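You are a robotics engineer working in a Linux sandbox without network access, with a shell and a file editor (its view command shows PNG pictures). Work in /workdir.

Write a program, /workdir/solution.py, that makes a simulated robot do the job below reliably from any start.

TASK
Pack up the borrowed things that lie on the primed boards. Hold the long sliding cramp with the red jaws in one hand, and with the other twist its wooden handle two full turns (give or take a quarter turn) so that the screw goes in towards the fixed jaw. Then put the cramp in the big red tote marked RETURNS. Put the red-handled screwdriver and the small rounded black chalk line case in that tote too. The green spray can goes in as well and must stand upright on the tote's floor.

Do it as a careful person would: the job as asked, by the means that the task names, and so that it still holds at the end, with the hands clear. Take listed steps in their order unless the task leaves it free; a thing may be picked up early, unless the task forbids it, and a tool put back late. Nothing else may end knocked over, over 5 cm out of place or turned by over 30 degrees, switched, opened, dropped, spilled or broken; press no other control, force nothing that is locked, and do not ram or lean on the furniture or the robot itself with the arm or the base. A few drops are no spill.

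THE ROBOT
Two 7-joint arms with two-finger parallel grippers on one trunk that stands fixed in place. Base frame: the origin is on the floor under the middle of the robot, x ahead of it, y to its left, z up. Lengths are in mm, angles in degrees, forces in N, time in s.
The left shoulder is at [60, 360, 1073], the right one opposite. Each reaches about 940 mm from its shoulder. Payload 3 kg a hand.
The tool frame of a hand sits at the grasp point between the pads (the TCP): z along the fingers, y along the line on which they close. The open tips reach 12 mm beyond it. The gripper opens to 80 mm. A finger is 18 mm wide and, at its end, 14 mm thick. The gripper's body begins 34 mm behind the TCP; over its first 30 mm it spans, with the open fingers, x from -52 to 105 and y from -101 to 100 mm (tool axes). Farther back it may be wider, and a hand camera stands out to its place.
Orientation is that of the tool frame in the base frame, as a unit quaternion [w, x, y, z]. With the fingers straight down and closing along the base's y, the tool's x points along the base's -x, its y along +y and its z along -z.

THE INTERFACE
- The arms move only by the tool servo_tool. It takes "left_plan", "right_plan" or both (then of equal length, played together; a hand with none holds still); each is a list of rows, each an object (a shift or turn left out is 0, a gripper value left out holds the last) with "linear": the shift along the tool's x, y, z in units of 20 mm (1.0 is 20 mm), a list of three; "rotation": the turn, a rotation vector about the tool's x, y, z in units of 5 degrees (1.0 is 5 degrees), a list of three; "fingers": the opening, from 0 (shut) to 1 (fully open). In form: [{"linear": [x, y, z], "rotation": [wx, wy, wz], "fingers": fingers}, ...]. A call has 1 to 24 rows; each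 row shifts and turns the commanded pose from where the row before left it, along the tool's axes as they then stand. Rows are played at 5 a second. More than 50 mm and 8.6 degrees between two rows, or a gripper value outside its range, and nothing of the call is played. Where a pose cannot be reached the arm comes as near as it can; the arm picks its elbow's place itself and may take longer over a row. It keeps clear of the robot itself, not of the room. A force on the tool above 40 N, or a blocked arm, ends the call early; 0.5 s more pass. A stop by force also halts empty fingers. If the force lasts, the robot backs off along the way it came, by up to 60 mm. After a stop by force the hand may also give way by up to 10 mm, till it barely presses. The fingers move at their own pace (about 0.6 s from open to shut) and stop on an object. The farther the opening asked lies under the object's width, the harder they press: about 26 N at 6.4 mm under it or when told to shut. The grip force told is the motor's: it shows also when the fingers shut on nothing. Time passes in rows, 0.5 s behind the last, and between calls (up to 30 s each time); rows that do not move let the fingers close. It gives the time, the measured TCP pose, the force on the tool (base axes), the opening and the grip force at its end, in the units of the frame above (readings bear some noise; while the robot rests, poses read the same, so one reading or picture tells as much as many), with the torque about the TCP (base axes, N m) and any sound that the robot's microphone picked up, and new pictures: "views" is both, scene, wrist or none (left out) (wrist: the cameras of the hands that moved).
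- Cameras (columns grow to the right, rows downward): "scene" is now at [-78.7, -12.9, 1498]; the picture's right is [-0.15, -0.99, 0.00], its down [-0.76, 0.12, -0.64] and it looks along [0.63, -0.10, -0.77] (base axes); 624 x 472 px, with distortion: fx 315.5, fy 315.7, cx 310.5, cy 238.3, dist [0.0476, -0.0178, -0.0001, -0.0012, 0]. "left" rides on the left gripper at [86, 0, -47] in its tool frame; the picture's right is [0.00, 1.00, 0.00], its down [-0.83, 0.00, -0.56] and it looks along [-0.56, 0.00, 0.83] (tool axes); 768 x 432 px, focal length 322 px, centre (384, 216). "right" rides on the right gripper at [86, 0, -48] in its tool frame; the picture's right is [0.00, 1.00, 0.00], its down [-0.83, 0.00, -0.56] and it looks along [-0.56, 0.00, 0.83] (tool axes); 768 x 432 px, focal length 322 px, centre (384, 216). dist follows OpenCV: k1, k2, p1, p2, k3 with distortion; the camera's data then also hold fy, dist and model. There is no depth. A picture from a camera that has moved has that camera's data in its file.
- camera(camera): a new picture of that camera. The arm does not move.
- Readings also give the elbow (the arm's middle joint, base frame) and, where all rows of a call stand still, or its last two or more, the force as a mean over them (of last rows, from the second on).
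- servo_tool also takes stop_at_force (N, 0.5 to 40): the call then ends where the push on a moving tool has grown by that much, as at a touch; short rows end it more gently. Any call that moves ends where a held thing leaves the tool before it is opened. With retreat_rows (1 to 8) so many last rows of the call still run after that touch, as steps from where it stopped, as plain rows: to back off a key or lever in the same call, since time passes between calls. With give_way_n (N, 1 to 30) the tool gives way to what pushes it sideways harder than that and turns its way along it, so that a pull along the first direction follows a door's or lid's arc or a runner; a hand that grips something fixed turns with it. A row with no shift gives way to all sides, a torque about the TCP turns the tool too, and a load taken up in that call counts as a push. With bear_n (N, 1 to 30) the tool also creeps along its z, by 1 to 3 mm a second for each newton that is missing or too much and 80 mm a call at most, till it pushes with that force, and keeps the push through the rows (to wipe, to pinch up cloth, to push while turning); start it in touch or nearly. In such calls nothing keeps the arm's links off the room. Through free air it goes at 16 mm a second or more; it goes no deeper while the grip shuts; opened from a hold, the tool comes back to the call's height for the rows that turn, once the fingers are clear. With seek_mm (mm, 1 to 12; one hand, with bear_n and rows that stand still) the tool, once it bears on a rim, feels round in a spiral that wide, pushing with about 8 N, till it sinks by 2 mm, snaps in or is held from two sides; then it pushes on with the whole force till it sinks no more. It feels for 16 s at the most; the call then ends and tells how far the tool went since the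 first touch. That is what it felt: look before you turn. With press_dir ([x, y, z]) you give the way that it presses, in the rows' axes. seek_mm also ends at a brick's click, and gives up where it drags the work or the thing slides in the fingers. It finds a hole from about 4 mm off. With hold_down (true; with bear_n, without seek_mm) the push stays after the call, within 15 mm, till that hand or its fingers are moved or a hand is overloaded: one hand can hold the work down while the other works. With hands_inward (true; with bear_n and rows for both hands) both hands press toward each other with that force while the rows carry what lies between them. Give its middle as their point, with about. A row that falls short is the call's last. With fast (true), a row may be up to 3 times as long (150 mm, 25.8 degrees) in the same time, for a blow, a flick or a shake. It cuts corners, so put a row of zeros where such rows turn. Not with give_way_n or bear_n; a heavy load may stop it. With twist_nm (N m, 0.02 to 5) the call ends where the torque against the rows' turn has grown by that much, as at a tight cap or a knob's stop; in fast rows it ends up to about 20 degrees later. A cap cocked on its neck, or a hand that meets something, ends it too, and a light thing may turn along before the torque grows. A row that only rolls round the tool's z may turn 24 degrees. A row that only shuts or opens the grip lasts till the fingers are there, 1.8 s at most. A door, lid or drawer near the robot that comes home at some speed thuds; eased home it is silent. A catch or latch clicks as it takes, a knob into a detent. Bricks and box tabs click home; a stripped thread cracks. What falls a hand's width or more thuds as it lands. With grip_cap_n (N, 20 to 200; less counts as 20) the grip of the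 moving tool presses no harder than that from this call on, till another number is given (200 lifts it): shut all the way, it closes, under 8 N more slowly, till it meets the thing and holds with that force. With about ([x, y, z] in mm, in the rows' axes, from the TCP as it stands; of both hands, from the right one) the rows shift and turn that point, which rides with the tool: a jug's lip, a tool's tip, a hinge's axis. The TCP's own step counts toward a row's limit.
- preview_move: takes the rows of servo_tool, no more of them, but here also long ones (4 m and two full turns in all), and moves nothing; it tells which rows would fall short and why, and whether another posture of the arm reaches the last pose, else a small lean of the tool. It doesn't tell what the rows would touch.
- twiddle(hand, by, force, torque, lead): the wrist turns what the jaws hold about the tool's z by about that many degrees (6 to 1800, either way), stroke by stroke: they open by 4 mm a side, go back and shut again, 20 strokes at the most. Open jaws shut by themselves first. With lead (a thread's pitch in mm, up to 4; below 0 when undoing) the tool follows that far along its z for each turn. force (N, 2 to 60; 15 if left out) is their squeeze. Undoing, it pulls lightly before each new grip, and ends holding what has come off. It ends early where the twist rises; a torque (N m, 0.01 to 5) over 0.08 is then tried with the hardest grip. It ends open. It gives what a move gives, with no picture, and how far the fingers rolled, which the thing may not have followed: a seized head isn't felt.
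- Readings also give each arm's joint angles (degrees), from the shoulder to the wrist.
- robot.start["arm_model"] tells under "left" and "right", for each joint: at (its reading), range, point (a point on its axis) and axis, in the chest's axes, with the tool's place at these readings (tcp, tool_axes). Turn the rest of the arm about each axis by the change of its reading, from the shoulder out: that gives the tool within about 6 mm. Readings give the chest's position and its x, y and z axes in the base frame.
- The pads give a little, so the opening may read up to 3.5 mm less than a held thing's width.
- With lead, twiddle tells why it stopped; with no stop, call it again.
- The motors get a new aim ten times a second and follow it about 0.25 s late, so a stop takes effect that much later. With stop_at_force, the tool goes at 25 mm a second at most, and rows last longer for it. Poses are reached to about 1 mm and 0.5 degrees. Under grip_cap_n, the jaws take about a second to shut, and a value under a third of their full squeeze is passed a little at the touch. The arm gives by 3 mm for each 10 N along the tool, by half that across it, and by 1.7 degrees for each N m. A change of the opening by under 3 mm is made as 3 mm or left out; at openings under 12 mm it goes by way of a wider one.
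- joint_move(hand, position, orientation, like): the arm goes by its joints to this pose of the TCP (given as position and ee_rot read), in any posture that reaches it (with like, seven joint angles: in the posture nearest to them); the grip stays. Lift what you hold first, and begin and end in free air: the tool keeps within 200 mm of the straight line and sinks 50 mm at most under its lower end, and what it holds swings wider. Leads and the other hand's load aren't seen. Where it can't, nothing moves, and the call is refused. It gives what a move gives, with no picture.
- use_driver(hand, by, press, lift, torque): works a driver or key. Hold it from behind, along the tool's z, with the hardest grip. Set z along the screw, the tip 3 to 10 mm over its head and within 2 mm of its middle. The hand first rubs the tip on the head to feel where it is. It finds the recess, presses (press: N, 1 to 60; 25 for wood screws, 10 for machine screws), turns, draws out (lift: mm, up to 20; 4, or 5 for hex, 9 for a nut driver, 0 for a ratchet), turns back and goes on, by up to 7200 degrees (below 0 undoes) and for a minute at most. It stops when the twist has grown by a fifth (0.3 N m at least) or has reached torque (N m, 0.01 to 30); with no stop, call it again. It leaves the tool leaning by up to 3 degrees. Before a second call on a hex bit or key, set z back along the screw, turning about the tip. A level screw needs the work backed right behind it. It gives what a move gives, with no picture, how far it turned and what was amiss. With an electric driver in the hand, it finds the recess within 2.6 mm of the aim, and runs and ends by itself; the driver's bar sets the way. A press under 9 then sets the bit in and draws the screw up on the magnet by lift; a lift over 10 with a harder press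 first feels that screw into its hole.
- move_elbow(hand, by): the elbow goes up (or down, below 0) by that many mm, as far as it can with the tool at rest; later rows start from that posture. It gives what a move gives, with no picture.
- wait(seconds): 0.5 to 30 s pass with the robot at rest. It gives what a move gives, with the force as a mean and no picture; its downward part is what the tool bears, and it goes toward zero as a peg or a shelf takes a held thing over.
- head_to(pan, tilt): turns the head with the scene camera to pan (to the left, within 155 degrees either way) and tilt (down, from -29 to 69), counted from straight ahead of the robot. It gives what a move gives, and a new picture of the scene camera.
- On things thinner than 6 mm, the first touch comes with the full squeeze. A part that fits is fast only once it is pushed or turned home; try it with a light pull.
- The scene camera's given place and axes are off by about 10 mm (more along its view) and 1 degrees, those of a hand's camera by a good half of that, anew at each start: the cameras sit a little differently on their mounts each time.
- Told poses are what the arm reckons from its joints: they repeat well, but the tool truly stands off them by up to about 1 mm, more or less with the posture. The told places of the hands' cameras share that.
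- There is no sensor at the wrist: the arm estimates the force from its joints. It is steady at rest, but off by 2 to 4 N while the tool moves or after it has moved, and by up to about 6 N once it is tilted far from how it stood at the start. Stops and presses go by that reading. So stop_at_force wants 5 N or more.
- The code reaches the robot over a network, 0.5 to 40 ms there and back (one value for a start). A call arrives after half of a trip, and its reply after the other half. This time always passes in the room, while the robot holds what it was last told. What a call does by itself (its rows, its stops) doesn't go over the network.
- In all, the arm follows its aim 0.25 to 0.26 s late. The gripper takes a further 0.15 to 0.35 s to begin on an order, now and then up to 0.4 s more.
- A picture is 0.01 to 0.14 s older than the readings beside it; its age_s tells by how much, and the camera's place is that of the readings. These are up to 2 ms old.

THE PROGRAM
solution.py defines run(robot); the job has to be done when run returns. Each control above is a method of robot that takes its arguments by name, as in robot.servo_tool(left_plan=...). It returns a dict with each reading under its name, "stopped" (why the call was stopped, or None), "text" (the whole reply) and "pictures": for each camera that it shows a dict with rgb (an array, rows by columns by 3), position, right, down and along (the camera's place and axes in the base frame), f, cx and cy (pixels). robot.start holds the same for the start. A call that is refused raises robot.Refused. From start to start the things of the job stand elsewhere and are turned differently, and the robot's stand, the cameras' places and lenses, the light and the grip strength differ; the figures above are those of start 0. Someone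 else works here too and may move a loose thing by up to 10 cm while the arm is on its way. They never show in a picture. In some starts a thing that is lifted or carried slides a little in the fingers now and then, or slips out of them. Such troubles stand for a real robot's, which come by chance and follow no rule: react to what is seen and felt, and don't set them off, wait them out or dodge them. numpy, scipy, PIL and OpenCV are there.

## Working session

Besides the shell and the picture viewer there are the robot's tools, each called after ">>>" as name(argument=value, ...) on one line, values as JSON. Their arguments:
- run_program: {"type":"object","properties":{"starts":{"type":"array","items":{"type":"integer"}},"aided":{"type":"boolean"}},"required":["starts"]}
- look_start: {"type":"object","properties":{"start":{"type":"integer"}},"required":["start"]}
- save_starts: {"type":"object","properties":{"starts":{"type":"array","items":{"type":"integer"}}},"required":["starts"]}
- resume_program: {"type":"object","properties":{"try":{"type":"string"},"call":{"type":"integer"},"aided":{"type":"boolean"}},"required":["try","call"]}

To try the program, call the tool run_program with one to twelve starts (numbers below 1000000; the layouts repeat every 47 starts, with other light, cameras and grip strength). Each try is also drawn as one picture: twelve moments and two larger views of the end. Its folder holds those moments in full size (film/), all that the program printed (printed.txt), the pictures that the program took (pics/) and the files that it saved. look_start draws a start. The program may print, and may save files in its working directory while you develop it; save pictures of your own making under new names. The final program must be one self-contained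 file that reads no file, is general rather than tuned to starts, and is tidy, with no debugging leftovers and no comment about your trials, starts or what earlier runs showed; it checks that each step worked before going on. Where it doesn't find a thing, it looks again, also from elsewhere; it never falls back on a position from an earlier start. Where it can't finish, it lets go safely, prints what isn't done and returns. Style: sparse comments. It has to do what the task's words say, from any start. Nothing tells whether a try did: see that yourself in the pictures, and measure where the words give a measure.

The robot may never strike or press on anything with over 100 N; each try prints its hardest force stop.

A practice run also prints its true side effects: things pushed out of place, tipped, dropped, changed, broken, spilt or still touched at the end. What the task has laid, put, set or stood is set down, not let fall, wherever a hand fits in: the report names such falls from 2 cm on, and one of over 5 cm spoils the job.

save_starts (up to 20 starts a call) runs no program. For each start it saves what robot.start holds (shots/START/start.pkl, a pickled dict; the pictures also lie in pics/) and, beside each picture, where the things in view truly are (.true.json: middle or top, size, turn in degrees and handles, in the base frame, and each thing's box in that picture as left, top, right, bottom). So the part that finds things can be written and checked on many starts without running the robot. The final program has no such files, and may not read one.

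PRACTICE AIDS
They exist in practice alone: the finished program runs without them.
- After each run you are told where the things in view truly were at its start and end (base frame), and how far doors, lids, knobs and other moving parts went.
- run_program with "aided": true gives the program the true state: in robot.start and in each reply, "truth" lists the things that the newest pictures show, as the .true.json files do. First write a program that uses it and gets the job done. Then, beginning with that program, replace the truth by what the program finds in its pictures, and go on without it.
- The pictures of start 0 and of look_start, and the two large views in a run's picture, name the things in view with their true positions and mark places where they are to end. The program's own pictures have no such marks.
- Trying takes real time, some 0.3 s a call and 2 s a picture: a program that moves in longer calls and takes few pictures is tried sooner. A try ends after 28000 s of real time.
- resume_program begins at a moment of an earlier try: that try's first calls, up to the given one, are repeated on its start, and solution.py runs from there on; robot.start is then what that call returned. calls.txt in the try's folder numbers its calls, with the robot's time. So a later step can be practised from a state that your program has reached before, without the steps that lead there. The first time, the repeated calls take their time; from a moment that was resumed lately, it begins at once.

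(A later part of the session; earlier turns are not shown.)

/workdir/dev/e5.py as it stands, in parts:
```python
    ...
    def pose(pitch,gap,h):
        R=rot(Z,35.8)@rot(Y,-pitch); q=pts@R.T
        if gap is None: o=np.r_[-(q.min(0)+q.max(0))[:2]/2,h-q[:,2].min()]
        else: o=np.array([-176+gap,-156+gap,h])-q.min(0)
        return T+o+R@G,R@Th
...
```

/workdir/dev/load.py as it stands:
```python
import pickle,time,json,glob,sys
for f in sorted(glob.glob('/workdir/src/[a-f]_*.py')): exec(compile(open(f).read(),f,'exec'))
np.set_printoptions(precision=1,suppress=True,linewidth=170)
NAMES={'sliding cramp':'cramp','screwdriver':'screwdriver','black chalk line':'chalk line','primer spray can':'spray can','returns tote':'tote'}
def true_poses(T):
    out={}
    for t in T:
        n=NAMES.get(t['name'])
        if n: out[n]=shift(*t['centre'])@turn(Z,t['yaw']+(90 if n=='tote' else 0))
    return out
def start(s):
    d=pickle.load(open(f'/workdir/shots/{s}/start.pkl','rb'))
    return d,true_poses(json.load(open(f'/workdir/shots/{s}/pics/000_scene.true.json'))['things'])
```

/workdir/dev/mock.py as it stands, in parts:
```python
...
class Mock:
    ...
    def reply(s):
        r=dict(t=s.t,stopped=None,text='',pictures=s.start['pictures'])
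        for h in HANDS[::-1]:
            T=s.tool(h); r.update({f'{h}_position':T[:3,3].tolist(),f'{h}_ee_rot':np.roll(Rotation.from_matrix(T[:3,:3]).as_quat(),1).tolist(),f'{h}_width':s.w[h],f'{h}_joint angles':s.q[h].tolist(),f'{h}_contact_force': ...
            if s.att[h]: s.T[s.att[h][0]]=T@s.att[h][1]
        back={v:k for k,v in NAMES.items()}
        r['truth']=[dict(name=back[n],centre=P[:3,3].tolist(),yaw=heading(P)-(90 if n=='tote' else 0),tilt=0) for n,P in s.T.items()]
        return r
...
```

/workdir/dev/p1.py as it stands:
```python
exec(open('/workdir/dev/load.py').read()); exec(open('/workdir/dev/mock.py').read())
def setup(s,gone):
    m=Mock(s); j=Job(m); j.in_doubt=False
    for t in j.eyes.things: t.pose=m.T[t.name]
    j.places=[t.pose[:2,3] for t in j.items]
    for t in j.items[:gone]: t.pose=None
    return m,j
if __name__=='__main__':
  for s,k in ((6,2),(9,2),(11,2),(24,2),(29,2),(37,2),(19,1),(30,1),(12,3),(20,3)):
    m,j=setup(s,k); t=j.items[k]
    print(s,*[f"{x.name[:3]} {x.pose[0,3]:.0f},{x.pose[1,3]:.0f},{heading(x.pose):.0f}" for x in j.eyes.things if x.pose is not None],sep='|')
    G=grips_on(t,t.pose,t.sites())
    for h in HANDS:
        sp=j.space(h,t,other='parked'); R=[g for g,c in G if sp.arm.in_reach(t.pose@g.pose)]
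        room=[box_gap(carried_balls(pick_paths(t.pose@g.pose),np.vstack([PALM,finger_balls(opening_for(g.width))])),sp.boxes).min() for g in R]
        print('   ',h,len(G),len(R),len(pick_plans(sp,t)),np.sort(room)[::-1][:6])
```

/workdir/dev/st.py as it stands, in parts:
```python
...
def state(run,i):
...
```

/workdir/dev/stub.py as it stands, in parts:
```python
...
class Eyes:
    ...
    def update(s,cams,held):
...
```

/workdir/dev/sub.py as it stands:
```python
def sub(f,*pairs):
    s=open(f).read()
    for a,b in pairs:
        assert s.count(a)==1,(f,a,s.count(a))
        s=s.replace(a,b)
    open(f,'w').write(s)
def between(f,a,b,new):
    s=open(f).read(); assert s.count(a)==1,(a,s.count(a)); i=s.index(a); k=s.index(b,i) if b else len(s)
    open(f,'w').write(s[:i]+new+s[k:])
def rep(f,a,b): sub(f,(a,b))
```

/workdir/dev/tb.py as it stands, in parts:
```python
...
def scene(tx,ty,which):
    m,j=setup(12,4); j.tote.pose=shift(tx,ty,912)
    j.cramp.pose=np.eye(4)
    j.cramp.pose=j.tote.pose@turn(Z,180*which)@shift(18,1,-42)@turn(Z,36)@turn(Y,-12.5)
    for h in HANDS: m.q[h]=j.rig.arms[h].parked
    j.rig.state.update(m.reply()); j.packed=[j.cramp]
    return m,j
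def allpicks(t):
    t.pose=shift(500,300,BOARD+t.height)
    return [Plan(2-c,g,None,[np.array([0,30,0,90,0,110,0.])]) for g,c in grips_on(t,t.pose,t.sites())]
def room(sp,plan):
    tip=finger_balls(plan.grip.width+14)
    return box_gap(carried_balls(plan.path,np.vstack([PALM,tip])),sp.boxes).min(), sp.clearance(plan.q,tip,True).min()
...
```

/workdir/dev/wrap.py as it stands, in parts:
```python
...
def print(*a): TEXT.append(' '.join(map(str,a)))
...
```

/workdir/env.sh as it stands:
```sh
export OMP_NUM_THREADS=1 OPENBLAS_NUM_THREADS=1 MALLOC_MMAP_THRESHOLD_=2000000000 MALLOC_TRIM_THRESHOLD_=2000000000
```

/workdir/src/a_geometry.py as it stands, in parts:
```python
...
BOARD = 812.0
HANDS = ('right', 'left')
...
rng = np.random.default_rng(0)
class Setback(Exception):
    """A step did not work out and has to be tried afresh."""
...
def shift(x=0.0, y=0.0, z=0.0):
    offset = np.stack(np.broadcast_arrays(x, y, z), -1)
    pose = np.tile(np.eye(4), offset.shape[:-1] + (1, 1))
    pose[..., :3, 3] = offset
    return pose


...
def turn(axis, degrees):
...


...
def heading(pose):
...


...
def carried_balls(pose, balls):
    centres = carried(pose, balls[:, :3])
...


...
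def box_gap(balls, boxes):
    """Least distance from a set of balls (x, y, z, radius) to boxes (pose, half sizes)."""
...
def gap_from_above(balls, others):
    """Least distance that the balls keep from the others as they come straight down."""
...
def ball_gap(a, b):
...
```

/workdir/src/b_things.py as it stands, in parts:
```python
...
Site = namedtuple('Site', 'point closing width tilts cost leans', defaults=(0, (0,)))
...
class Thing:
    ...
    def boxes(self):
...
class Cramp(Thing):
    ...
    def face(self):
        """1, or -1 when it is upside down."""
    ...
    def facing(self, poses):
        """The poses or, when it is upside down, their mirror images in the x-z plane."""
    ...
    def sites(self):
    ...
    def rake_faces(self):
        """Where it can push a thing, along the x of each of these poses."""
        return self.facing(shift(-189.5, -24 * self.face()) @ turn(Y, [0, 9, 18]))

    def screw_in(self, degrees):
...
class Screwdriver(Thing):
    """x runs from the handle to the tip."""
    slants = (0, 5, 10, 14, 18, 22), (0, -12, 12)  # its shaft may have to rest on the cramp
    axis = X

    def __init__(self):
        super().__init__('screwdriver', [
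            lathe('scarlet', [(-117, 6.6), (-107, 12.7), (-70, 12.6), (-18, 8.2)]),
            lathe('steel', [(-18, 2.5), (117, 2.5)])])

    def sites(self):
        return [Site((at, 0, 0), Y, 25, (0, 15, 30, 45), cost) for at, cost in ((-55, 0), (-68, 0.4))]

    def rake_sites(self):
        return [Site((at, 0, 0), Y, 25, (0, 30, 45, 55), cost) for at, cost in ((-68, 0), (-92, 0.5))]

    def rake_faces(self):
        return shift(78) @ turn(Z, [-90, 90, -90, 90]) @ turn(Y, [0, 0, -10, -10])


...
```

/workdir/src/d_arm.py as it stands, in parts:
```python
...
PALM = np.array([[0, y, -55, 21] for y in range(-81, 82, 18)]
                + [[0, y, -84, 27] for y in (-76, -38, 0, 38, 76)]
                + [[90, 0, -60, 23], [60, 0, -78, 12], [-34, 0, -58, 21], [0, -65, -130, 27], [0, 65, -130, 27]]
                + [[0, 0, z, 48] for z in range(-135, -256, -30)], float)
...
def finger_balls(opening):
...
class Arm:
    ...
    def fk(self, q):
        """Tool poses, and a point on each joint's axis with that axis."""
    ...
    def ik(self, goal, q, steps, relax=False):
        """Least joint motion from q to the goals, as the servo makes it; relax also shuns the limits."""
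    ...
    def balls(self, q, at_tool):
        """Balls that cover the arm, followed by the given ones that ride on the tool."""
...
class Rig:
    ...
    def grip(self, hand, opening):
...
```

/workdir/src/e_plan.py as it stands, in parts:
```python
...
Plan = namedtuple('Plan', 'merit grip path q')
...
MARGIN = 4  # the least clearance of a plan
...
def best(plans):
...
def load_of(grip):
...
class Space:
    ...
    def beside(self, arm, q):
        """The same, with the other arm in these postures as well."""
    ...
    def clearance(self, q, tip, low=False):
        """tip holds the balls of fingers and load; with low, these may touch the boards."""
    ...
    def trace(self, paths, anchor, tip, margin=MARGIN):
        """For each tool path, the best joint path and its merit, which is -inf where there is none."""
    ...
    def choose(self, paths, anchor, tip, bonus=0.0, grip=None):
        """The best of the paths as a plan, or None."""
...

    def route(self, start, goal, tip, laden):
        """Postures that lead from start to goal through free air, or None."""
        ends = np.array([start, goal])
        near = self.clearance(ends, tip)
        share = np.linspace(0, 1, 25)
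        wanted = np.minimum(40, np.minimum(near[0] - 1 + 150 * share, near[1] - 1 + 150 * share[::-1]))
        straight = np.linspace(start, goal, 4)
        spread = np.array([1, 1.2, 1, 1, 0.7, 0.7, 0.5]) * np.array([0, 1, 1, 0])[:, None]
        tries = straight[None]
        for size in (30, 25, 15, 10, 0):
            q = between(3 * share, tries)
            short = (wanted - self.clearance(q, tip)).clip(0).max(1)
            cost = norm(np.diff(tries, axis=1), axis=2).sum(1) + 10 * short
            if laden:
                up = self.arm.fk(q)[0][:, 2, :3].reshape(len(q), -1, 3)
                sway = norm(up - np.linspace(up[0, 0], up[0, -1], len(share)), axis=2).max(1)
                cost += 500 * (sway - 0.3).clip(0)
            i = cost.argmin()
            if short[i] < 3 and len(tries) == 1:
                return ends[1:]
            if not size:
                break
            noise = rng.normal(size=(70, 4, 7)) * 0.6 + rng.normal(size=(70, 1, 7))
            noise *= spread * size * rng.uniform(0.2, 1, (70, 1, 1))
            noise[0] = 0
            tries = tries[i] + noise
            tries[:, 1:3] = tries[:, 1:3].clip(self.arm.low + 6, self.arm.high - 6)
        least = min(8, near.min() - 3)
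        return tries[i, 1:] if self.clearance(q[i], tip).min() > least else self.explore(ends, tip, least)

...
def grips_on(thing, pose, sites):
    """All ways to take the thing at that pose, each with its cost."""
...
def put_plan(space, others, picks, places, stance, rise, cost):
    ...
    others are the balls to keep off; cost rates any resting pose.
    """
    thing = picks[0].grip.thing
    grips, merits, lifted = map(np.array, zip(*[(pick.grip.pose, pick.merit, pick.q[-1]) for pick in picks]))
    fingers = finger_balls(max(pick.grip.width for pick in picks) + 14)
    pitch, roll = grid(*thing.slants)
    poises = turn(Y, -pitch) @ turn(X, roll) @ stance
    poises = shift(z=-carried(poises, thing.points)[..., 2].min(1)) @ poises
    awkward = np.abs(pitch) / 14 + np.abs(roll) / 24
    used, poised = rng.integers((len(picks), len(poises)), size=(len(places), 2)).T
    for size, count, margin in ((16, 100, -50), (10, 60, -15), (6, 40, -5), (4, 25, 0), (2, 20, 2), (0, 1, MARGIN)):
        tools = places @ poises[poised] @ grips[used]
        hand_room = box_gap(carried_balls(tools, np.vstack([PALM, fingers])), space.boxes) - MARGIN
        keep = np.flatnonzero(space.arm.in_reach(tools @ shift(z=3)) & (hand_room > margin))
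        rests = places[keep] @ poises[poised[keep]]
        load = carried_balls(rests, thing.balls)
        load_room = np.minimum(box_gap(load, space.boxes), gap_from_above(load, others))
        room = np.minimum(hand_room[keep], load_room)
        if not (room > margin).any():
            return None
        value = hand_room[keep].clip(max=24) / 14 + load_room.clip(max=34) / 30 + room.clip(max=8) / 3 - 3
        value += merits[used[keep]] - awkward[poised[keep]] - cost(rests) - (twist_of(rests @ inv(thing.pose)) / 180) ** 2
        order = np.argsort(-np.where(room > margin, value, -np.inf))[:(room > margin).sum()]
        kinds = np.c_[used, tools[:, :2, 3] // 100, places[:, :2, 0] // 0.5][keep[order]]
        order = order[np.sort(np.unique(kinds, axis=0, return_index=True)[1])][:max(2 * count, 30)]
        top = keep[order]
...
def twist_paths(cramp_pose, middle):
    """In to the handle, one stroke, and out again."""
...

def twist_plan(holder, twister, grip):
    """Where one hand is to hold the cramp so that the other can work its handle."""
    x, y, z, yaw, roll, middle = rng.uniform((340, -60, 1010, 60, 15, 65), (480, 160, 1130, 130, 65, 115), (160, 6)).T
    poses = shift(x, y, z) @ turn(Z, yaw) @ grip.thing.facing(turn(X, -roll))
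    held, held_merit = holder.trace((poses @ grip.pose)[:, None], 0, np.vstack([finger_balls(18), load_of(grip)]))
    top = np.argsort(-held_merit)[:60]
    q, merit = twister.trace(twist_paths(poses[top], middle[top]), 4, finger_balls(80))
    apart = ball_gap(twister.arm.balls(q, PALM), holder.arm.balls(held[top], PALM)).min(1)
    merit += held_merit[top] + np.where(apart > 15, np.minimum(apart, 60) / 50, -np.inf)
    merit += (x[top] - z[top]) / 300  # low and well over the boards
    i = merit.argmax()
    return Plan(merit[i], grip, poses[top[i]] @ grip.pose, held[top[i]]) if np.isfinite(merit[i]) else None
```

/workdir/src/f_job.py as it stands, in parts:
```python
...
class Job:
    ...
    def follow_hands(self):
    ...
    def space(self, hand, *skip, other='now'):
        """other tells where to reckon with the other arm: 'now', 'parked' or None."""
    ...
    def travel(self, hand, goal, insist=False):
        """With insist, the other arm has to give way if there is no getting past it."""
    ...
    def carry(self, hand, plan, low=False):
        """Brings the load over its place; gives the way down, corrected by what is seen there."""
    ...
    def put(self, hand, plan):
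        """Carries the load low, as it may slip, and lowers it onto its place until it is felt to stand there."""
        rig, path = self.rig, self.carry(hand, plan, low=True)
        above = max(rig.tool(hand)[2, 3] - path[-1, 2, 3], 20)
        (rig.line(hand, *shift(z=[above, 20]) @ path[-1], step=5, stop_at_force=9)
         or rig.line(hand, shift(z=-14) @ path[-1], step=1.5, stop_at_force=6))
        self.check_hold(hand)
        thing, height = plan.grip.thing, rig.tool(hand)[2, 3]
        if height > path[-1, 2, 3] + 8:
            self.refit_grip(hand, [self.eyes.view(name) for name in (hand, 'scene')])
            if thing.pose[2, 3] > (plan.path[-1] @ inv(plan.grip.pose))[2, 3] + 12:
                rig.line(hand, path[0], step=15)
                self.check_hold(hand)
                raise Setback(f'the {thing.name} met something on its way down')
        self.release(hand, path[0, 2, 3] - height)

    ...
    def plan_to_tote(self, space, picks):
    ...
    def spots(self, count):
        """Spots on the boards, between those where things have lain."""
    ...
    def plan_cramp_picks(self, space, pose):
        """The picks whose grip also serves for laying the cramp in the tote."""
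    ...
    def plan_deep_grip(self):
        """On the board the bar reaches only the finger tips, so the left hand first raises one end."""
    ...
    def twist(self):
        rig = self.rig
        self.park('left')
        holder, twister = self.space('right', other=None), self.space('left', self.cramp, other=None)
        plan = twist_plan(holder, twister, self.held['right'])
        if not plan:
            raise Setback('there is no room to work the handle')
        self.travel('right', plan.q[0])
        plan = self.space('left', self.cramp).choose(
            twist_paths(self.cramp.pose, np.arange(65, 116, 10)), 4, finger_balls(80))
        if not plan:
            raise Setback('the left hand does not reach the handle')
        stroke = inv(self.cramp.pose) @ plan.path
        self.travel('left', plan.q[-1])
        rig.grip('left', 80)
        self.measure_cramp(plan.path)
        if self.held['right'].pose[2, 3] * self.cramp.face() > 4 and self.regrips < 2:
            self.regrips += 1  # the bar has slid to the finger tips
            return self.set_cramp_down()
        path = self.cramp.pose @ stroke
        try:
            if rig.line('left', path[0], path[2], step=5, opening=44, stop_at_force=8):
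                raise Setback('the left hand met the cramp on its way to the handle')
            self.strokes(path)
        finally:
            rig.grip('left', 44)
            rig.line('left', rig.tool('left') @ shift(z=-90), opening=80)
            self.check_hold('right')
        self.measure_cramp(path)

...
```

```bash
cd /workdir; . ./env.sh; cat > /tmp/e1.py <<'E'
exec(open('/workdir/dev/sub.py').read())
B,P,J='/workdir/src/b_things.py','/workdir/src/e_plan.py','/workdir/src/f_job.py'
rep(P,"        load_room = np.minimum(box_gap(load, space.boxes), gap_from_above(load, others))\n","        load_room = np.minimum(box_gap(load, space.boxes) + 2, gap_from_above(load, others) + 7)\n")
rep(B,"(0, 5, 10, 14, 18, 22), (0, -12, 12)","(0, 5, 10, 14, 18, 21, 24), (0, -12, 12)")
rep(P,"awkward = np.abs(pitch) / 14 + np.abs(roll) / 24","awkward = np.abs(pitch) / 16 + np.abs(roll) / 24")
E
python /tmp/e1.py; cat > dev/tb2.py <<'E'
exec(open('/workdir/dev/tb.py').read().split("if __name__=='__main__':\n  for tx")[0])
if len(sys.argv)>1: Screwdriver.sites=lambda self:[Site((at,0,0),Y,w,(0,15,30,45),cost) for at,w,cost in ((-55,25,0),(-68,25,.4),(-42,22,.3))]
for tx,ty in [(680,-510),(680,-260),(680,-210),(680,-110),(730,-210)]:
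    for which in (0,1):
        m,j=scene(tx,ty,which); out=[]
        for t in (j.driver,j.driver,j.driver):
            picks=allpicks(t)
            for h in HANDS[:1]:
                t0=time.time(); sp=j.space(h,t,other='parked'); r=j.plan_to_tote(sp,picks)
                if r: P=r[1].path[-1]@inv(r[1].grip.pose)
                out.append((f"{h[0]}:----------------------" if not r else f"{h[0]}:{r[1].merit:4.1f} {room(sp,r[1])[0]:2.0f},{room(sp,r[1])[1]:2.0f} t{np.degrees(np.arccos(min(1,-r[1].path[-1,2,2]))):2.0f} p{np.degrees(P[2,0]):2.0f} r{np.degrees(P[2,1]):3.0f} {r[1].grip.pose[0,3]:.0f} {heading(P):4.0f}"))
            t.pose=None
        print(tx,ty,(' 36','144')[which],*out,sep=' | ',flush=True)
E
python dev/tb2.py > /tmp/a.txt & python dev/tb2.py 1 > /tmp/b.txt; wait; cat /tmp/a.txt; echo; cat /tmp/b.txt
```

```text
680 | -510 |  36 | r: 3.4 23,23 t 9 p23 r  0 -54   94 | r: 3.5 24,24 t 9 p23 r  0 -54   74 | r: 3.3 21,21 t 6 p21 r -0 -54  108
680 | -510 | 144 | r: 3.2 15,15 t12 p14 r 12 -54   55 | r: 3.7 15,15 t 5 p10 r  0 -54 -153 | r: 3.3 12,12 t 5 p 5 r  0 -68 -158
680 | -260 |  36 | r: 3.2 23,23 t 9 p23 r  0 -54   92 | r: 3.3 22,22 t 6 p21 r -0 -54  111 | r: 3.3 22,22 t 6 p21 r -0 -54  111
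680 | -260 | 144 | r: 3.8 16,16 t 1 p14 r  0 -54 -150 | r: 3.6 13,13 t 5 p10 r  0 -54 -151 | r: 3.6 14,14 t 5 p10 r -0 -54 -153
680 | -210 |  36 | r: 3.2 22,22 t 6 p21 r  0 -54  112 | r: 3.2 21,21 t 6 p21 r  0 -54  109 | r: 3.3 24,24 t 9 p23 r  0 -54  103
680 | -210 | 144 | r: 3.2 12,12 t 5 p 5 r  0 -68 -159 | r: 3.7 14,14 t 5 p10 r  0 -54 -149 | r: 3.9 13,13 t12 p 0 r-12 -55 -150
680 | -110 |  36 | r: 3.4 25,24 t 9 p23 r  0 -54  113 | r: 3.2 22,15 t 6 p21 r  0 -54  112 | r: 3.4 25,21 t 9 p23 r  0 -54  113
680 | -110 | 144 | r: 3.4 14,14 t 5 p10 r  0 -67 -152 | r: 3.8 12,12 t12 p 0 r-12 -55 -150 | r: 3.7 13,13 t 5 p10 r  0 -54 -151
730 | -210 |  36 | r: 3.2 22,22 t 9 p23 r  0 -54  117 | r: 2.9 22,22 t13 p21 r 11 -54  104 | r: 3.2 23,17 t 6 p21 r  0 -54  111
730 | -210 | 144 | r: 3.0 25,22 t 9 p23 r  0 -54  -99 | r: 3.1 12,12 t10 p 5 r  0 -67 -155 | r: 3.6 14,14 t 5 p10 r  0 -54 -150

680 | -510 |  36 | r: 3.4 25,25 t 6 p21 r  0 -41  112 | r: 3.4 28,28 t 9 p23 r  0 -41   93 | r: 3.5 24,24 t 9 p23 r  0 -54   73
680 | -510 | 144 | r: 3.7 14,14 t 5 p10 r  0 -54 -153 | r: 3.2 14,14 t 5 p10 r  0 -41 -148 | r: 3.1 13,13 t 6 p21 r -0 -41   61
680 | -260 |  36 | r: 3.3 27,27 t 9 p23 r  0 -41   94 | r: 3.4 26,26 t 6 p21 r -0 -41  109 | r: 3.0 24,24 t 9 p23 r  0 -54   73
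680 | -260 | 144 | r: 3.8 17,17 t 1 p14 r  0 -54 -151 | r: 3.4 13,13 t10 p10 r  0 -42 -154 | r: 3.6 13,13 t 5 p10 r  0 -54 -153
680 | -210 |  36 | r: 3.3 25,23 t 9 p23 r  0 -54   97 | r: 3.3 27,24 t 6 p21 r -0 -41   91 | r: 3.4 27,25 t 6 p21 r -0 -41  104
680 | -210 | 144 | r: 3.4 12,12 t12 p 0 r-12 -55 -145 | r: 3.6 12,12 t 5 p 5 r  0 -55 -156 | r: 3.7 18,18 t 3 p18 r  0 -54 -152
680 | -110 |  36 | r: 3.3 27,21 t 6 p21 r -0 -41  104 | r: 2.6 22, 6 t 9 p21 r  0 -40  -48 | r: 3.2 22,21 t 6 p21 r -0 -54  112
680 | -110 | 144 | r: 3.7 14,14 t 5 p10 r  0 -54 -150 | r: 3.9 13,12 t12 p-0 r-12 -55 -150 | r: 3.1 24,24 t 6 p21 r -0 -41  -75
730 | -210 |  36 | r: 3.4 25,21 t 9 p23 r  0 -54  111 | r: 3.4 25,24 t 9 p23 r  0 -54   98 | r: 3.5 27,26 t 6 p21 r  0 -41   98
730 | -210 | 144 | r: 3.2 17,17 t 1 p14 r  0 -41 -146 | r: 2.7 24, 4 t 9 p23 r  0 -54  -90 | r: 3.6 14,14 t 5 p10 r  0 -54 -151
```

```bash
cd /workdir; . ./env.sh; cat > /tmp/e1.py <<'E'
exec(open('/workdir/dev/sub.py').read())
B,P,J='/workdir/src/b_things.py','/workdir/src/e_plan.py','/workdir/src/f_job.py'
rep(B,"        return self.facing(shift(-189.5, -24 * self.face()) @ turn(Y, [0, 9, 18]))\n","        return inv(self.facing(turn(Y, [0, -9, -18]) @ shift(189.5, 24)))\n")
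rep(J,"""        rig, path = self.rig, self.carry(hand, plan, low=True)
        above =""","""        rig, path = self.rig, self.carry(hand, plan, low=True)
        if self.space(hand).too_tight(plan, path):
            return  # the load sits otherwise than was planned for
        above =""")
rep(P,"    def route(self, start",'''    def too_tight(self, plan, path):
        """Whether the plan has lost its room by being corrected to this path."""
        q, miss = self.arm.ik(path, plan.q, 6)
        arm_room = self.clearance(q, finger_balls(plan.grip.width + 14), low=True).min()
        hand_room = box_gap(carried_balls(path, PALM), self.boxes).min() - MARGIN
        return miss.max() > 3 or min(arm_room, hand_room) < MARGIN / 2

    def route(self, start''')
E
python /tmp/e1.py; cat > /tmp/t2.py <<'E'
exec(open('/workdir/dev/p1.py').read().split("if __name__")[0])
for s in (0,5,12,13,17,20,30,38,40,44):
    m,j=setup(s,0); c=j.cramp
    g=[g for g,_ in grips_on(c,c.pose,c.sites())]
    picks=j.plan_cramp_picks(j.space('right',c,other='parked'),c.pose)
    if not picks: print(s,'none'); continue
    j.held['right']=best(picks).grip; P=c.pose
    out=[]
    for k in range(3):
        p=twist_plan(j.space('right',other=None),j.space('left',c,other=None),j.held['right'])
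        W=p.path@inv(p.grip.pose); flat=shift(*W[:2,3],900)@turn(Z,heading(W))
        out.append(f"{W[:3,3].round()} h{heading(W):.0f} gap{box_gap(carried_balls(flat,c.balls),j.tote.boxes()):.0f} m{p.merit:.1f}")
    print(s,j.tote.pose[:2,3],P[:2,3],*out,sep=' | ')
E
python /tmp/t2.py; for r in 029_start132 030_start144; do grep -n -i -E "setback|twist|survey|topple" runs/$r/log.txt | head -20; done
```

```text
0 | [ 680. -210.] | [400. 233.] | [ 466.  151. 1082.] h96 gap-8 m2.8 | [ 392.  -58. 1120.] h119 gap-13 m2.5 | [ 397.    0. 1093.] h125 gap-12 m2.5
5 | [ 680. -210.] | [400. 171.] | [ 418.    6. 1045.] h88 gap44 m2.8 | [ 424.  -55. 1126.] h130 gap-10 m2.6 | [ 384.  116. 1079.] h97 gap48 m2.6
12 | [ 680. -260.] | [400. 121.] | [ 459.   43. 1103.] h128 gap-12 m2.8 | [ 456.  146. 1028.] h93 gap36 m2.7 | [ 456.   39. 1082.] h95 gap-9 m2.8
13 | [ 680. -110.] | [400. 271.] | [ 352.   81. 1067.] h109 gap42 m2.6 | [ 392.   92. 1105.] h118 gap-11 m2.6 | [ 471.  -18. 1100.] h122 gap-10 m2.8
17 | [ 730. -160.] | [418. 211.] | [ 370.  -43. 1057.] h103 gap93 m2.6 | [ 451.   95. 1096.] h124 gap-13 m2.6 | [ 411.   55. 1115.] h125 gap-12 m2.5
20 | [ 680. -260.] | [400. 121.] | [ 406.   70. 1013.] h89 gap54 m2.9 | [ 448.   40. 1027.] h91 gap3 m2.7 | [ 439.   72. 1118.] h98 gap-11 m2.6
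30 | [ 730. -260.] | [406. 123.] | [ 378.  116. 1053.] h104 gap85 m2.1 | [ 474.  148. 1117.] h129 gap60 m2.7 | [ 466.  -49. 1124.] h128 gap-9 m2.7
38 | [ 680. -210.] | [400. 171.] | [ 434.   57. 1018.] h93 gap13 m2.7 | [ 357.  126. 1023.] h97 gap74 m2.7 | [ 408.   57. 1017.] h90 gap47 m2.9
40 | [ 730. -210.] | [450. 171.] | [ 372.   -3. 1073.] h105 gap84 m2.4 | [ 381.  123. 1017.] h85 gap141 m2.6 | [ 404.  124. 1032.] h119 gap12 m2.7
44 | [ 730. -260.] | [377. 129.] | [ 414.   16. 1073.] h127 gap-11 m2.7 | [ 407.   51. 1100.] h121 gap1 m2.6 | [ 459.  119. 1063.] h113 gap25 m2.5
1:26 survey [1 -1 -0] [1 -1 -0]t2 [1 -0 -0] [1 -1 0] [1 -0 0]
8:86 twist
11:Setback: the cramp slipped out of the fingers.
12:308 survey [0 -0 0] NONE [0 -0 0]t23 [1 -0 -0] [2 0 -0]
13:Setback: the cramp is not to be seen.
14:483 survey [-0 -1 0] NONE [0 -1 0]t23 [1 -0 -0] [1 -0 0]
15:Setback: the cramp is not to be seen.
16:655 survey [-0 -1 0] NONE [0 -1 1]t23 [0 -1 -0] [1 -0 -0]
17:Setback: the cramp is not to be seen.
18:828 survey [0 -0 0] NONE [1 -1 0]t23 [1 -0 -1] [1 -0 0]
19:Setback: the cramp is not to be seen.
20:883 survey [-0 -0 0] NONE [0 -1 1]t23 [1 -1 0] [1 -1 0]
33:Setback: the fingers did not get hold of the chalk line.
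34:992 survey [-0 -0 0] [1 -0 -1]t34 [1 -0 0] [1 -0 -0]
40:Setback: the chalk line slipped out of the fingers.
41:1056 survey [0 -0 1] [1 -1 0] [1 -0 1] [1 -1 0]
57:1198 survey [0 -1 0] [0 -1 -1]
1:29 survey [1 -1 1] [-0 -1 -1] [0 -0 -1] [0 -1 0] [0 -1 -0]
6:Setback: the fingers did not get hold of the cramp.
7:97 survey [1 -1 0] [1 -1 -2] [1 -1 0]t23 [1 -1 -0] [1 -1 -0]
12:Setback: the fingers did not get hold of the cramp.
13:169 survey [1 -1 0] [0 -1 -1] [0 -1 0]t23 [1 -1 -0] [1 -1 -0]
18:Setback: the fingers did not get hold of the cramp.
19:239 survey [0 -1 0] [0 -1 -0] [0 -1 0]t23 [1 -1 0] [0 -1 0]
35:358 twist
37:380 INJECT twist [405 8 1102]
38:Setback: the cramp slipped out of the fingers.
39:416 survey [1 -1 0] [-0 -1 -1]t41 [0 -1 0]t23 [1 -1 -0] [1 -1 -0]
40:416 topple_cramp
41:483 survey [1 -0 -0] [1 -2 -1]t42 [0 -1 0]t23 [1 -1 -0] [1 -1 -0]
42:483 topple_cramp
43:551 survey [1 -0 0] [1 -1 -2]t41 [0 -1 0]t23 [1 -1 -0] [1 -1 -0]
44:551 topple_cramp
46:604 survey [1 -0 0] [1 -1 -0]t41 [0 -0 0]t23 [1 -1 0] [1 -1 -0]
47:604 topple_cramp
48:666 survey [1 -1 0] [-0 -1 1]t42 [0 -1 0]t23 [1 -1 0] [1 -1 -0]
49:666 topple_cramp
```

```bash
cd /workdir; . ./env.sh; cat > /tmp/e1.py <<'E'
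exec(open('/workdir/dev/sub.py').read())
B,P,J='/workdir/src/b_things.py','/workdir/src/e_plan.py','/workdir/src/f_job.py'
between(P,"def twist_plan(","",'''def twist_plan(holder, twister, grip, spots):
    """Where one hand is to hold the cramp so that the other can work its handle; best low over a bare spot."""
    low, high = (340, -200, 970, 60, 15, 65), (500, 360, 1130, 130, 65, 115)
    x, y, z, yaw, roll, middle = rng.uniform(low, high, (3000, 6)).T
    landings = shift(x, y, BOARD + 15) @ turn(Z, yaw)
    poses = shift(z=z - BOARD - 15) @ landings @ grip.thing.facing(turn(X, -roll))
    safety = box_gap(carried_balls(landings, grip.thing.balls), holder.boxes).clip(max=90) / 90
    safety += (x - z) / 300 - cdist(np.c_[x, y], spots).min(1) / 150
    top = np.r_[np.argsort(-safety)[:200], np.arange(150)]
    held, merit = holder.trace((poses[top] @ grip.pose)[:, None], 0, np.vstack([finger_balls(18), load_of(grip)]))
    q, twist_merit = twister.trace(twist_paths(poses[top], middle[top]), 4, finger_balls(80))
    apart = ball_gap(twister.arm.balls(q, PALM), holder.arm.balls(held, PALM)).min(1)
    merit += twist_merit + safety[top] + np.where(apart > 15, np.minimum(apart, 60) / 50, -np.inf)
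    i = merit.argmax()
    return Plan(merit[i], grip, poses[top[i]] @ grip.pose, held[i]) if np.isfinite(merit[i]) else None
''')
rep(J,"twist_plan(holder, twister, self.held['right'])","twist_plan(holder, twister, self.held['right'], self.spots(300))")
E
python /tmp/e1.py; sed -i "s/j.held\['right'\])$/j.held['right'],j.spots(300))/; s/range(3)/range(2)/; s/(0,5,12,13,17,20,30,38,40,44)/(0,5,12,13,17,20,30,38,40,44)+tuple(k for k in range(47) if Mock(k).T['tote'][1,3] in (-510,-10))/" /tmp/t2.py; time python /tmp/t2.py
```

```text
0 | [ 680. -210.] | [400. 233.] | [470. 232. 972.] h113 gap74 m3.8 | [475. 248. 989.] h105 gap85 m3.9
5 | [ 680. -210.] | [400. 171.] | [390. 189. 983.] h88 gap79 m3.4 | [372. 176. 983.] h89 gap92 m3.4
12 | [ 680. -260.] | [400. 121.] | [375. 183. 974.] h91 gap111 m3.4 | [383. 171. 989.] h92 gap93 m3.4
13 | [ 680. -110.] | [400. 271.] | [439. 265. 972.] h88 gap25 m3.2 | [432. 261. 977.] h82 gap51 m3.0
17 | [ 730. -160.] | [418. 211.] | [ 456.  288. 1015.] h117 gap88 m3.4 | [450. 276. 991.] h121 gap79 m3.5
20 | [ 680. -260.] | [400. 121.] | [468. 147. 994.] h108 gap35 m3.3 | [439. 109. 975.] h81 gap48 m3.6
30 | [ 730. -260.] | [406. 123.] | [ 483.  185. 1021.] h117 gap80 m3.7 | [459. 169. 975.] h102 gap69 m3.7
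38 | [ 680. -210.] | [400. 171.] | [357. 102. 973.] h77 gap147 m3.3 | [388. 193. 976.] h82 gap104 m3.4
40 | [ 730. -210.] | [450. 171.] | [498. 178. 976.] h107 gap21 m3.5 | [471. 209. 971.] h108 gap58 m3.5
44 | [ 730. -260.] | [377. 129.] | [405. 111. 993.] h97 gap80 m3.7 | [ 412.  134. 1002.] h99 gap73 m3.8
27 | [ 680. -510.] | [ 366. -124.] | [395. -39. 985.] h84 gap132 m3.2 | [394. -57. 973.] h85 gap116 m3.3
28 | [680. -10.] | [400. 371.] | [ 476.  357. 1090.] h128 gap17 m2.8 | [ 439.  356. 1116.] h128 gap16 m2.4
real	0m49.479s
user	0m48.716s
sys	0m0.720s
```

```bash
cd /workdir; . ./env.sh; cat > /tmp/t2.py <<'E'
exec(open('/workdir/dev/p1.py').read().split("if __name__")[0])
for s in (0,5,12,13,17,20,30,38,40,44,27,28):
    m,j=setup(s,0); c=j.cramp
    picks=j.plan_cramp_picks(j.space('right',c,other='parked'),c.pose)
    j.held['right']=best(picks).grip; P=c.pose
    out=[]
    for k in range(2):
        L=j.space('left',c,other=None)
        p=twist_plan(j.space('right',other=None),L,j.held['right'],j.spots(300))
        W=p.path@inv(p.grip.pose); flat=shift(*W[:2,3],900)@turn(Z,heading(W))
        tp=L.beside(j.rig.arms['right'],p.q[None]).choose(twist_paths(W,np.arange(65,116,10)),4,finger_balls(80))
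        if not tp: out.append('FAIL'); continue
        B=L.arm.balls(tp.q,np.vstack([PALM,finger_balls(80)]))
        out.append(f"{W[:3,3].round()} h{heading(W):.0f} gap{box_gap(carried_balls(flat,c.balls),j.tote.boxes()):.0f} m{p.merit:.1f} low{(B[...,2]-B[...,3]).min()-BOARD:.0f} box{box_gap(B,L.boxes).min():.0f} cl{L.clearance(tp.q,finger_balls(80)).min():.0f}")
    print(s,*out,sep=' | ')
E
time python /tmp/t2.py
```

```text
Traceback (most recent call last):
  File "/tmp/t2.py", line 11, in <module>
    tp=L.beside(j.rig.arms['right'],p.q[None]).choose(twist_paths(W,np.arange(65,116,10)),4,finger_balls(80))
       ~~~~~~~~^^^^^^^^^^^^^^^^^^^^^^^^^^^^^^^
  File "/workdir/src/e_plan.py", line 35, in beside
    return Space(self.arm, self.boxes[:-1], np.vstack([self.balls, *(arm.balls(q, PALM) + APART)]))
                                            ~~~~~~~~~^^^^^^^^^^^^^^^^^^^^^^^^^^^^^^^^^^^^^^^^^^^^^
ValueError: all the input arrays must have same number of dimensions, but the array at index 0 has 2 dimension(s) and the array at index 1 has 3 dimension(s)

real	0m3.588s
user	0m2.959s
sys	0m0.624s
```

```bash
cd /workdir; . ./env.sh; sed -i 's/p.q\[None\]/p.q/' /tmp/t2.py; time python /tmp/t2.py
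```

```text
0 | [470. 232. 972.] h113 gap74 m3.8 low25 box120 cl25 | [475. 248. 989.] h105 gap85 m3.9 low96 box126 cl72
5 | [480. 185. 999.] h118 gap31 m3.3 low63 box70 cl63 | [383. 193. 983.] h92 gap76 m3.4 low55 box50 cl50
12 | [415. 190. 975.] h97 gap88 m3.5 low47 box97 cl47 | [434. 182. 970.] h102 gap78 m3.4 low23 box96 cl23
13 | [500. 265. 970.] h124 gap20 m2.7 low19 box157 cl19 | [432. 261. 977.] h82 gap51 m2.9 low100 box115 cl72
17 | [433. 226. 979.] h97 gap56 m3.6 low59 box28 cl28 | [470. 244. 971.] h118 gap42 m3.4 low44 box82 cl44
20 | [ 382.   89. 1021.] h79 gap112 m3.4 low132 box120 cl72 | [439. 109. 975.] h81 gap48 m3.5 low99 box89 cl72
30 | [495. 167. 982.] h121 gap68 m3.7 low31 box125 cl31 | [489. 171. 994.] h109 gap64 m3.7 low78 box112 cl72
38 | [ 384.  208. 1057.] h91 gap87 m3.3 low141 box144 cl72 | [ 359.  135. 1014.] h78 gap140 m3.3 low109 box86 cl72
40 | [448. 195. 985.] h101 gap51 m3.4 low79 box74 cl72 | [471. 209. 971.] h108 gap58 m3.5 low47 box75 cl47
44 | [496. 159. 997.] h115 gap52 m3.6 low66 box83 cl66 | [418. 151. 979.] h91 gap97 m3.8 low79 box61 cl61
27 | [ 400.  -80. 1015.] h88 gap89 m3.1 low126 box124 cl72 | [ 385.  -91. 1059.] h86 gap100 m3.1 low20 box48 cl20
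28 | [ 476.  357. 1090.] h128 gap17 m2.8 low197 box23 cl23 | [ 481.  344. 1092.] h117 gap-11 m2.4 low201 box48 cl48
real	0m49.492s
user	0m49.013s
sys	0m0.468s
```

```bash
cd /workdir; . ./env.sh; cat > /tmp/e1.py <<'E'
exec(open('/workdir/dev/sub.py').read())
B,P,J='/workdir/src/b_things.py','/workdir/src/e_plan.py','/workdir/src/f_job.py'
between(P,"def twist_plan(","",'''def twist_plan(holder, twister, grip, spots):
    """The posture in which one arm is to hold the cramp, best low over a bare spot, and the other's stroke."""
    low, high = (340, -200, 970, 60, 15, 65), (500, 360, 1130, 130, 65, 115)
    x, y, z, yaw, roll, middle = rng.uniform(low, high, (3000, 6)).T
    landings = shift(x, y, BOARD + 15) @ turn(Z, yaw)
    safety = box_gap(carried_balls(landings, grip.thing.balls), holder.boxes).clip(max=90) / 90
    safety += (x - z) / 300 - cdist(np.c_[x, y], spots).min(1) / 150
    top = np.r_[np.argsort(-safety)[:200], np.arange(150)]
    poses = (shift(x, y, z) @ turn(Z, yaw) @ grip.thing.facing(turn(X, -roll)))[top]
    held, merit = holder.trace((poses @ grip.pose)[:, None], 0, np.vstack([finger_balls(18), load_of(grip)]))
    paths = twist_paths(poses, middle[top])
    q, stroke_merit = twister.trace(paths, 4, finger_balls(80))
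    apart = ball_gap(twister.arm.balls(q, PALM), holder.arm.balls(held, PALM)).min(1)
    room = twister.clearance(q, finger_balls(80)).min(1)
    merit += stroke_merit + safety[top] + room.clip(max=50) / 35 + np.where(apart > 15, apart.clip(max=60) / 50, -np.inf)
    i = merit.argmax()
    if not np.isfinite(merit[i]):
        raise Setback('there is no room to work the handle')
    return held[i, 0], Plan(merit[i], None, paths[i], q[i])
''')
between(J,"        plan = twist_plan(","        stroke = inv(","""        posture, plan = twist_plan(holder, twister, self.held['right'], self.spots(300))
        self.travel('right', posture)
        self.follow_hands()
""")
E
python /tmp/e1.py; sed -n '/    def twist(self)/,/    def lay_cramp/p' src/f_job.py; (python dev/m2.py 0 12 13 17 27 > /tmp/a.txt 2>&1 & python dev/m2.py 28 20 30 40 8 > /tmp/b.txt 2>&1; wait); cat /tmp/a.txt /tmp/b.txt
```

```text
    def twist(self):
        rig = self.rig
        self.park('left')
        holder, twister = self.space('right', other=None), self.space('left', self.cramp, other=None)
        posture, plan = twist_plan(holder, twister, self.held['right'], self.spots(300))
        self.travel('right', posture)
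        self.follow_hands()
        stroke = inv(self.cramp.pose) @ plan.path
        self.travel('left', plan.q[-1])
        rig.grip('left', 80)
        self.measure_cramp(plan.path)
        if self.held['right'].pose[2, 3] * self.cramp.face() > 4 and self.regrips < 2:
            self.regrips += 1  # the bar has slid to the finger tips
            return self.set_cramp_down()
        path = self.cramp.pose @ stroke
        try:
            if rig.line('left', path[0], path[2], step=5, opening=44, stop_at_force=8):
                raise Setback('the left hand met the cramp on its way to the handle')
            self.strokes(path)
        finally:
            rig.grip('left', 44)
            rig.line('left', rig.tool('left') @ shift(z=-90), opening=80)
            self.check_hold('right')
        self.measure_cramp(path)

    def lay_cramp(self):
0 R:cra0 (6:50+0) L:cra30 L:cra0 R:cra0 R:scr0 (8:110+454) L:cha15 (6:257+0) R:cha0 (9:0+294) L:spr50 (6:121+270) [ 649. -155.]  66s Setback: the fingers did not get hold of the cramp. 
12 RAKE L:cra35 (7:503+0) L:cra15 L:cra20 (3:28+0) L:cra30 L:cra0 R:cra0 R:scr15 (7:61+474) L:cha15 (5:234+0) R:cha15 (8:108+300) L:spr20 (8:139+339) [ 629. -206.]  67s Setback: the fingers did not get hold of the cramp. 
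13 R:cra0 (9:155+0) L:cra30 L:cra30 R:cra0 R:scr15 (10:51+404) L:cha30 (7:152+429) L:spr50 (6:54+381) [ 794. -160.]  45s Setback: the fingers did not get hold of the cramp. 
17 R:cra10 (8:110+0) L:cra30 L:cra0 R:cra10 L:scr30 (5:226+0) R:scr15 (6:123+435) L:cha15 (noskim [  1 -51  -2  64  -2  10 143]) R:cha0 (7:72+469) L:spr20 (6:101+294) [ 652. -124.]  66s Setback: the fingers did not get hold of the cramp. 
27 L:cra0 R:cra10 R:scr0 (9:168+442) R:cha15 (9:161+247) R:spr50 (7:313+263) [ 636. -430.]  25s 
28 L:cra28 (6:140+0) L:cra30 L:cra30 R:cra0 L:scr15 (noskim [ 32  31   9 -83  -2  38  62]) L:cha30 (5:1+269) L:spr35 (10:221+434) [ 737. -112.] miss60 42s Setback: the fingers did not get hold of the cramp. MISS twist strokes line play left [-164.  -45.  132.  100.    8.  161. -117.] [ 397.  474. 1078.] MISS twist measure_cramp line play left [-164.  -50.  118.   80.   21.  154. -112.] [ 464.  529. 1094.] 
20 RAKE L:cha40 (9:344+0) RAKE L:cra35 (6:400+0) L:cra15 R:cra20 (4:48+0) L:cra30 L:cra0 R:cra0 R:scr0 (8:129+489) R:cha15 (7:0+296) L:spr20 (noskim [  8  -2  33 -24 -20  29 -12]) [ 629. -198.]  67s Setback: the fingers did not get hold of the cramp. 
30 L:cra30 R:cra20 L:spr20 (6:332+0) L:scr0 (4:109+0) R:scr15 (9:3+413) R:cha15 (12:121+438) R:spr0 (6:99+295) [ 675. -189.]  46s 
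40 L:cra15 R:cra28 R:scr15 (11:89+460) R:cha15 (7:77+452) L:spr35 (9:192+323) [ 661. -180.]  28s 
8 L:cra15 R:cra10 L:scr30 (5:285+0) R:scr0 (9:93+468) R:cha15 (8:84+301) R:spr35 (8:263+350) [ 669. -164.]  41s 
```

```bash
cd /workdir; . ./env.sh; sed -i 's/(500, 360, 1130, 130, 65, 115)/(500, 260, 1130, 130, 65, 115)/' src/e_plan.py; cat > /tmp/t2.py <<'E'
exec(open('/workdir/dev/p1.py').read().split("if __name__")[0])
for s in range(int(sys.argv[1]),47,2):
    m,j=setup(s,0); c=j.cramp
    for h in HANDS: m.q[h]=j.rig.arms[h].parked
    j.rig.state.update(m.reply())
    t0=time.time(); d=j.plan_deep_grip(); t0=time.time()-t0
    picks=j.plan_cramp_picks(j.space('right',c,other='parked'),c.pose)
    if not picks and not d: print(s,'nodeep nopick'); continue
    j.held['right']=d[2].grip if d else best(picks).grip; P=c.pose
    L=j.space('left',c,other=None); arm=L.arm
    hq,tp=twist_plan(j.space('right',other=None),L,j.held['right'],j.spots(300))
    W=j.rig.arms['right'].fk(hq)[0][0]@inv(j.held['right'].pose)
    q=tp.q[2:3]; sl=99
    for k in range(8):
        for T in list(tp.path[2]@turn(X,-np.arange(0,91,7.5)))+list(tp.path[2]@turn(X,-np.arange(90,-1,-7.5))):
            q,miss=arm.ik(T[None],q,4); sl=min(sl,np.minimum(q-arm.low,arm.high-q).min())
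    print(s,'deep' if d else '----',f'{t0:.0f}s',P[:2,3],f'{heading(P):.0f}',W[:3,3].round(),f'h{heading(W):.0f} m{tp.merit:.1f}',tp.q[4].round().astype(int),f'slack{sl:.0f} drift{np.abs(q-tp.q[2]).max():.0f}',flush=True)
E
(python /tmp/t2.py 0 > /tmp/a.txt 2>&1 & python /tmp/t2.py 1 > /tmp/b.txt 2>&1; wait); sort -n /tmp/a.txt /tmp/b.txt
```

```text
0 ---- 6s [400. 233.] 172 [443. 244. 975.] h103 m5.2 [-10   2   3 126   4  95 -86] slack16 drift2
1 deep 4s [400. 121.] -90 [ 401.  127. 1024.] h81 m4.9 [  7  11   5 111   2 114 -87] slack28 drift3
2 deep 4s [417. 103.] -175 [ 385.  134. 1066.] h84 m4.6 [  6  -5   5 121   3 105 -86] slack23 drift0
3 deep 4s [390.  73.] -172 [ 376.   48. 1033.] h86 m4.8 [  2   3  17 119  11 105 -76] slack27 drift3
4 deep 3s [400. 121.] -90 [ 361.  134. 1031.] h97 m4.5 [ 12   2  -6 125  12 114 -80] slack25 drift13
5 deep 3s [400. 171.] -90 [397. 202. 983.] h90 m4.8 [ -9  11  10 119   0 108 -88] slack25 drift8
6 deep 5s [353. 174.] 56 [ 359.  202. 1013.] h106 m4.7 [-13  -1   7 132  10 112 -82] slack19 drift1
7 deep 3s [400. 171.] -90 [402. 170. 991.] h69 m4.9 [ -1  -1  11 125  -5  87 -98] slack16 drift25
8 deep 4s [400. 171.] -90 [477. 226. 971.] h98 m5.1 [-12   8   9 119   2  95 -85] slack22 drift4
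9 deep 3s [400. 171.] -90 [468. 254. 977.] h102 m5.1 [ -1   9  -7 119   4  99 -87] slack23 drift10
10 deep 3s [400.  71.] -90 [ 364.   65. 1063.] h88 m4.6 [ 25 -10  -7 127   9  99 -75] slack19 drift17
11 ---- 5s [365.  67.] 120 [447. 163. 977.] h94 m5.0 [ -1  10   5 117   5 102 -83] slack25 drift2
12 deep 3s [400. 121.] -90 [412. 129. 974.] h88 m4.8 [ 13   7  -3 121   6  98 -84] slack21 drift10
13 ---- 6s [400. 271.] -90 [430. 214. 973.] h88 m4.4 [ -6  10   7 118  -2 102 -90] slack24 drift8
14 deep 4s [400. 121.] -90 [394. 154. 993.] h85 m4.9 [-10   9  18 119   1 106 -85] slack25 drift15
15 ---- 3s [400. 221.] -90 [ 441.  237. 1013.] h110 m4.6 [-26   6  17 121   9 111 -80] slack26 drift7
16 deep 6s [379. 196.] 40 [ 490.  228. 1014.] h112 m5.1 [-50  24  45 108   6 117 -66] slack33 drift11
17 ---- 4s [418. 211.] -54 [456. 254. 983.] h112 m5.0 [-31  11  20 120   7 108 -79] slack26 drift9
18 deep 3s [400. 121.] -90 [ 411.  120. 1068.] h82 m4.9 [  8  -4   4 118   3 102 -86] slack24 drift0
19 deep 4s [379. 118.] -102 [ 364.  123. 1052.] h84 m4.8 [ 26  -3 -13 122   4 109 -84] slack24 drift17
20 deep 3s [400. 121.] -90 [405. 106. 996.] h84 m4.9 [ -6  10  20 115   4 106 -82] slack28 drift13
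21 deep 3s [400. 221.] -90 [ 419.  247. 1040.] h127 m4.7 [ -8  -1 -10 130  19 117 -74] slack24 drift19
22 deep 3s [400. 171.] -90 [ 370.  130. 1025.] h89 m4.7 [  4   4   5 121   7 111 -83] slack25 drift2
23 deep 3s [571. 135.] -19 [482. 185. 991.] h116 m3.8 [ -1   2  -3 126  17  98 -72] slack21 drift20
24 deep 3s [400. 171.] -90 [ 441.  189. 1007.] h78 m4.4 [  3   2   3 120  -3  90 -95] slack18 drift11
25 deep 3s [450. 121.] -90 [ 496.  138. 1006.] h106 m4.9 [-40  25  46 107   8 111 -62] slack15 drift11
26 deep 3s [361. 166.] -90 [ 354.  145. 1016.] h74 m4.7 [ 24  -5 -10 128  -2  97 -92] slack16 drift8
27 deep 3s [ 366. -124.] -56 [375. -73. 984.] h85 m4.6 [  8  22  23 106  16 105 -64] slack39 drift4
28 ---- 2s [400. 371.] -90 [ 497.  255. 1063.] h124 m3.7 [-32   9  17 113  18 120 -70] slack31 drift0
29 deep 3s [450. 171.] -90 [439. 153. 972.] h94 m4.9 [-12  11  17 118   5 102 -81] slack25 drift8
30 deep 5s [406. 123.] 52 [428. 191. 996.] h97 m5.0 [  4   5  -4 121   6 104 -85] slack23 drift9
31 deep 7s [400. 271.] -90 [ 446.  259. 1068.] h119 m4.1 [-52  11  37 115  14 127 -71] slack6 drift20
32 deep 3s [400. 171.] -90 [ 398.  201. 1032.] h83 m5.0 [ -4   0   7 121  -3 103 -93] slack22 drift10
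33 deep 3s [438.  44.] 8 [ 383.   59. 1000.] h88 m4.6 [ -7  11  25 117  11 109 -74] slack30 drift10
34 ---- 5s [371. 271.] -93 [373. 184. 998.] h89 m4.2 [ -8   7  12 122   2 109 -87] slack23 drift8
35 ---- 3s [449. 164.] -58 [499. 171. 992.] h123 m4.7 [ -4   9  -2 122  24 105 -69] slack28 drift18
36 deep 5s [353. 271.] 103 [477. 252. 977.] h127 m4.5 [ -3   3 -12 130  19 101 -74] slack19 drift28
37 deep 3s [400. 221.] -90 [ 449.  245. 1022.] h114 m4.6 [-29  12  17 116  11 117 -77] slack31 drift6
38 deep 4s [400. 171.] -90 [426. 186. 972.] h94 m4.8 [ -7  11   9 119   4 104 -85] slack24 drift3
39 deep 3s [400. 171.] -90 [444. 201. 999.] h89 m4.7 [ -6   5   7 119   0  98 -89] slack22 drift7
40 deep 6s [450. 171.] -90 [ 464.  199. 1009.] h106 m4.9 [-13   5  10 119   9 104 -79] slack25 drift2
41 deep 6s [400. 221.] -90 [ 470.  233. 1018.] h118 m4.8 [-28   7  17 119  14 112 -74] slack29 drift2
42 deep 3s [400. 171.] -90 [419. 167. 983.] h85 m4.9 [ 19   3 -13 124   1  93 -89] slack18 drift15
43 deep 4s [400. 171.] -90 [411. 205. 986.] h89 m4.9 [ -3   9   5 118   0 106 -89] slack25 drift4
44 ---- 4s [377. 129.] -64 [ 450.  157. 1029.] h110 m5.0 [  5  -4  -5 126  15 102 -72] slack22 drift19
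45 deep 3s [400. 171.] -90 [458. 199. 989.] h105 m4.6 [-13   4  11 124   8  97 -80] slack20 drift1
46 deep 3s [400. 171.] -90 [371. 189. 979.] h80 m4.9 [ 17   7 -10 123  -2 105 -94] slack22 drift6
```

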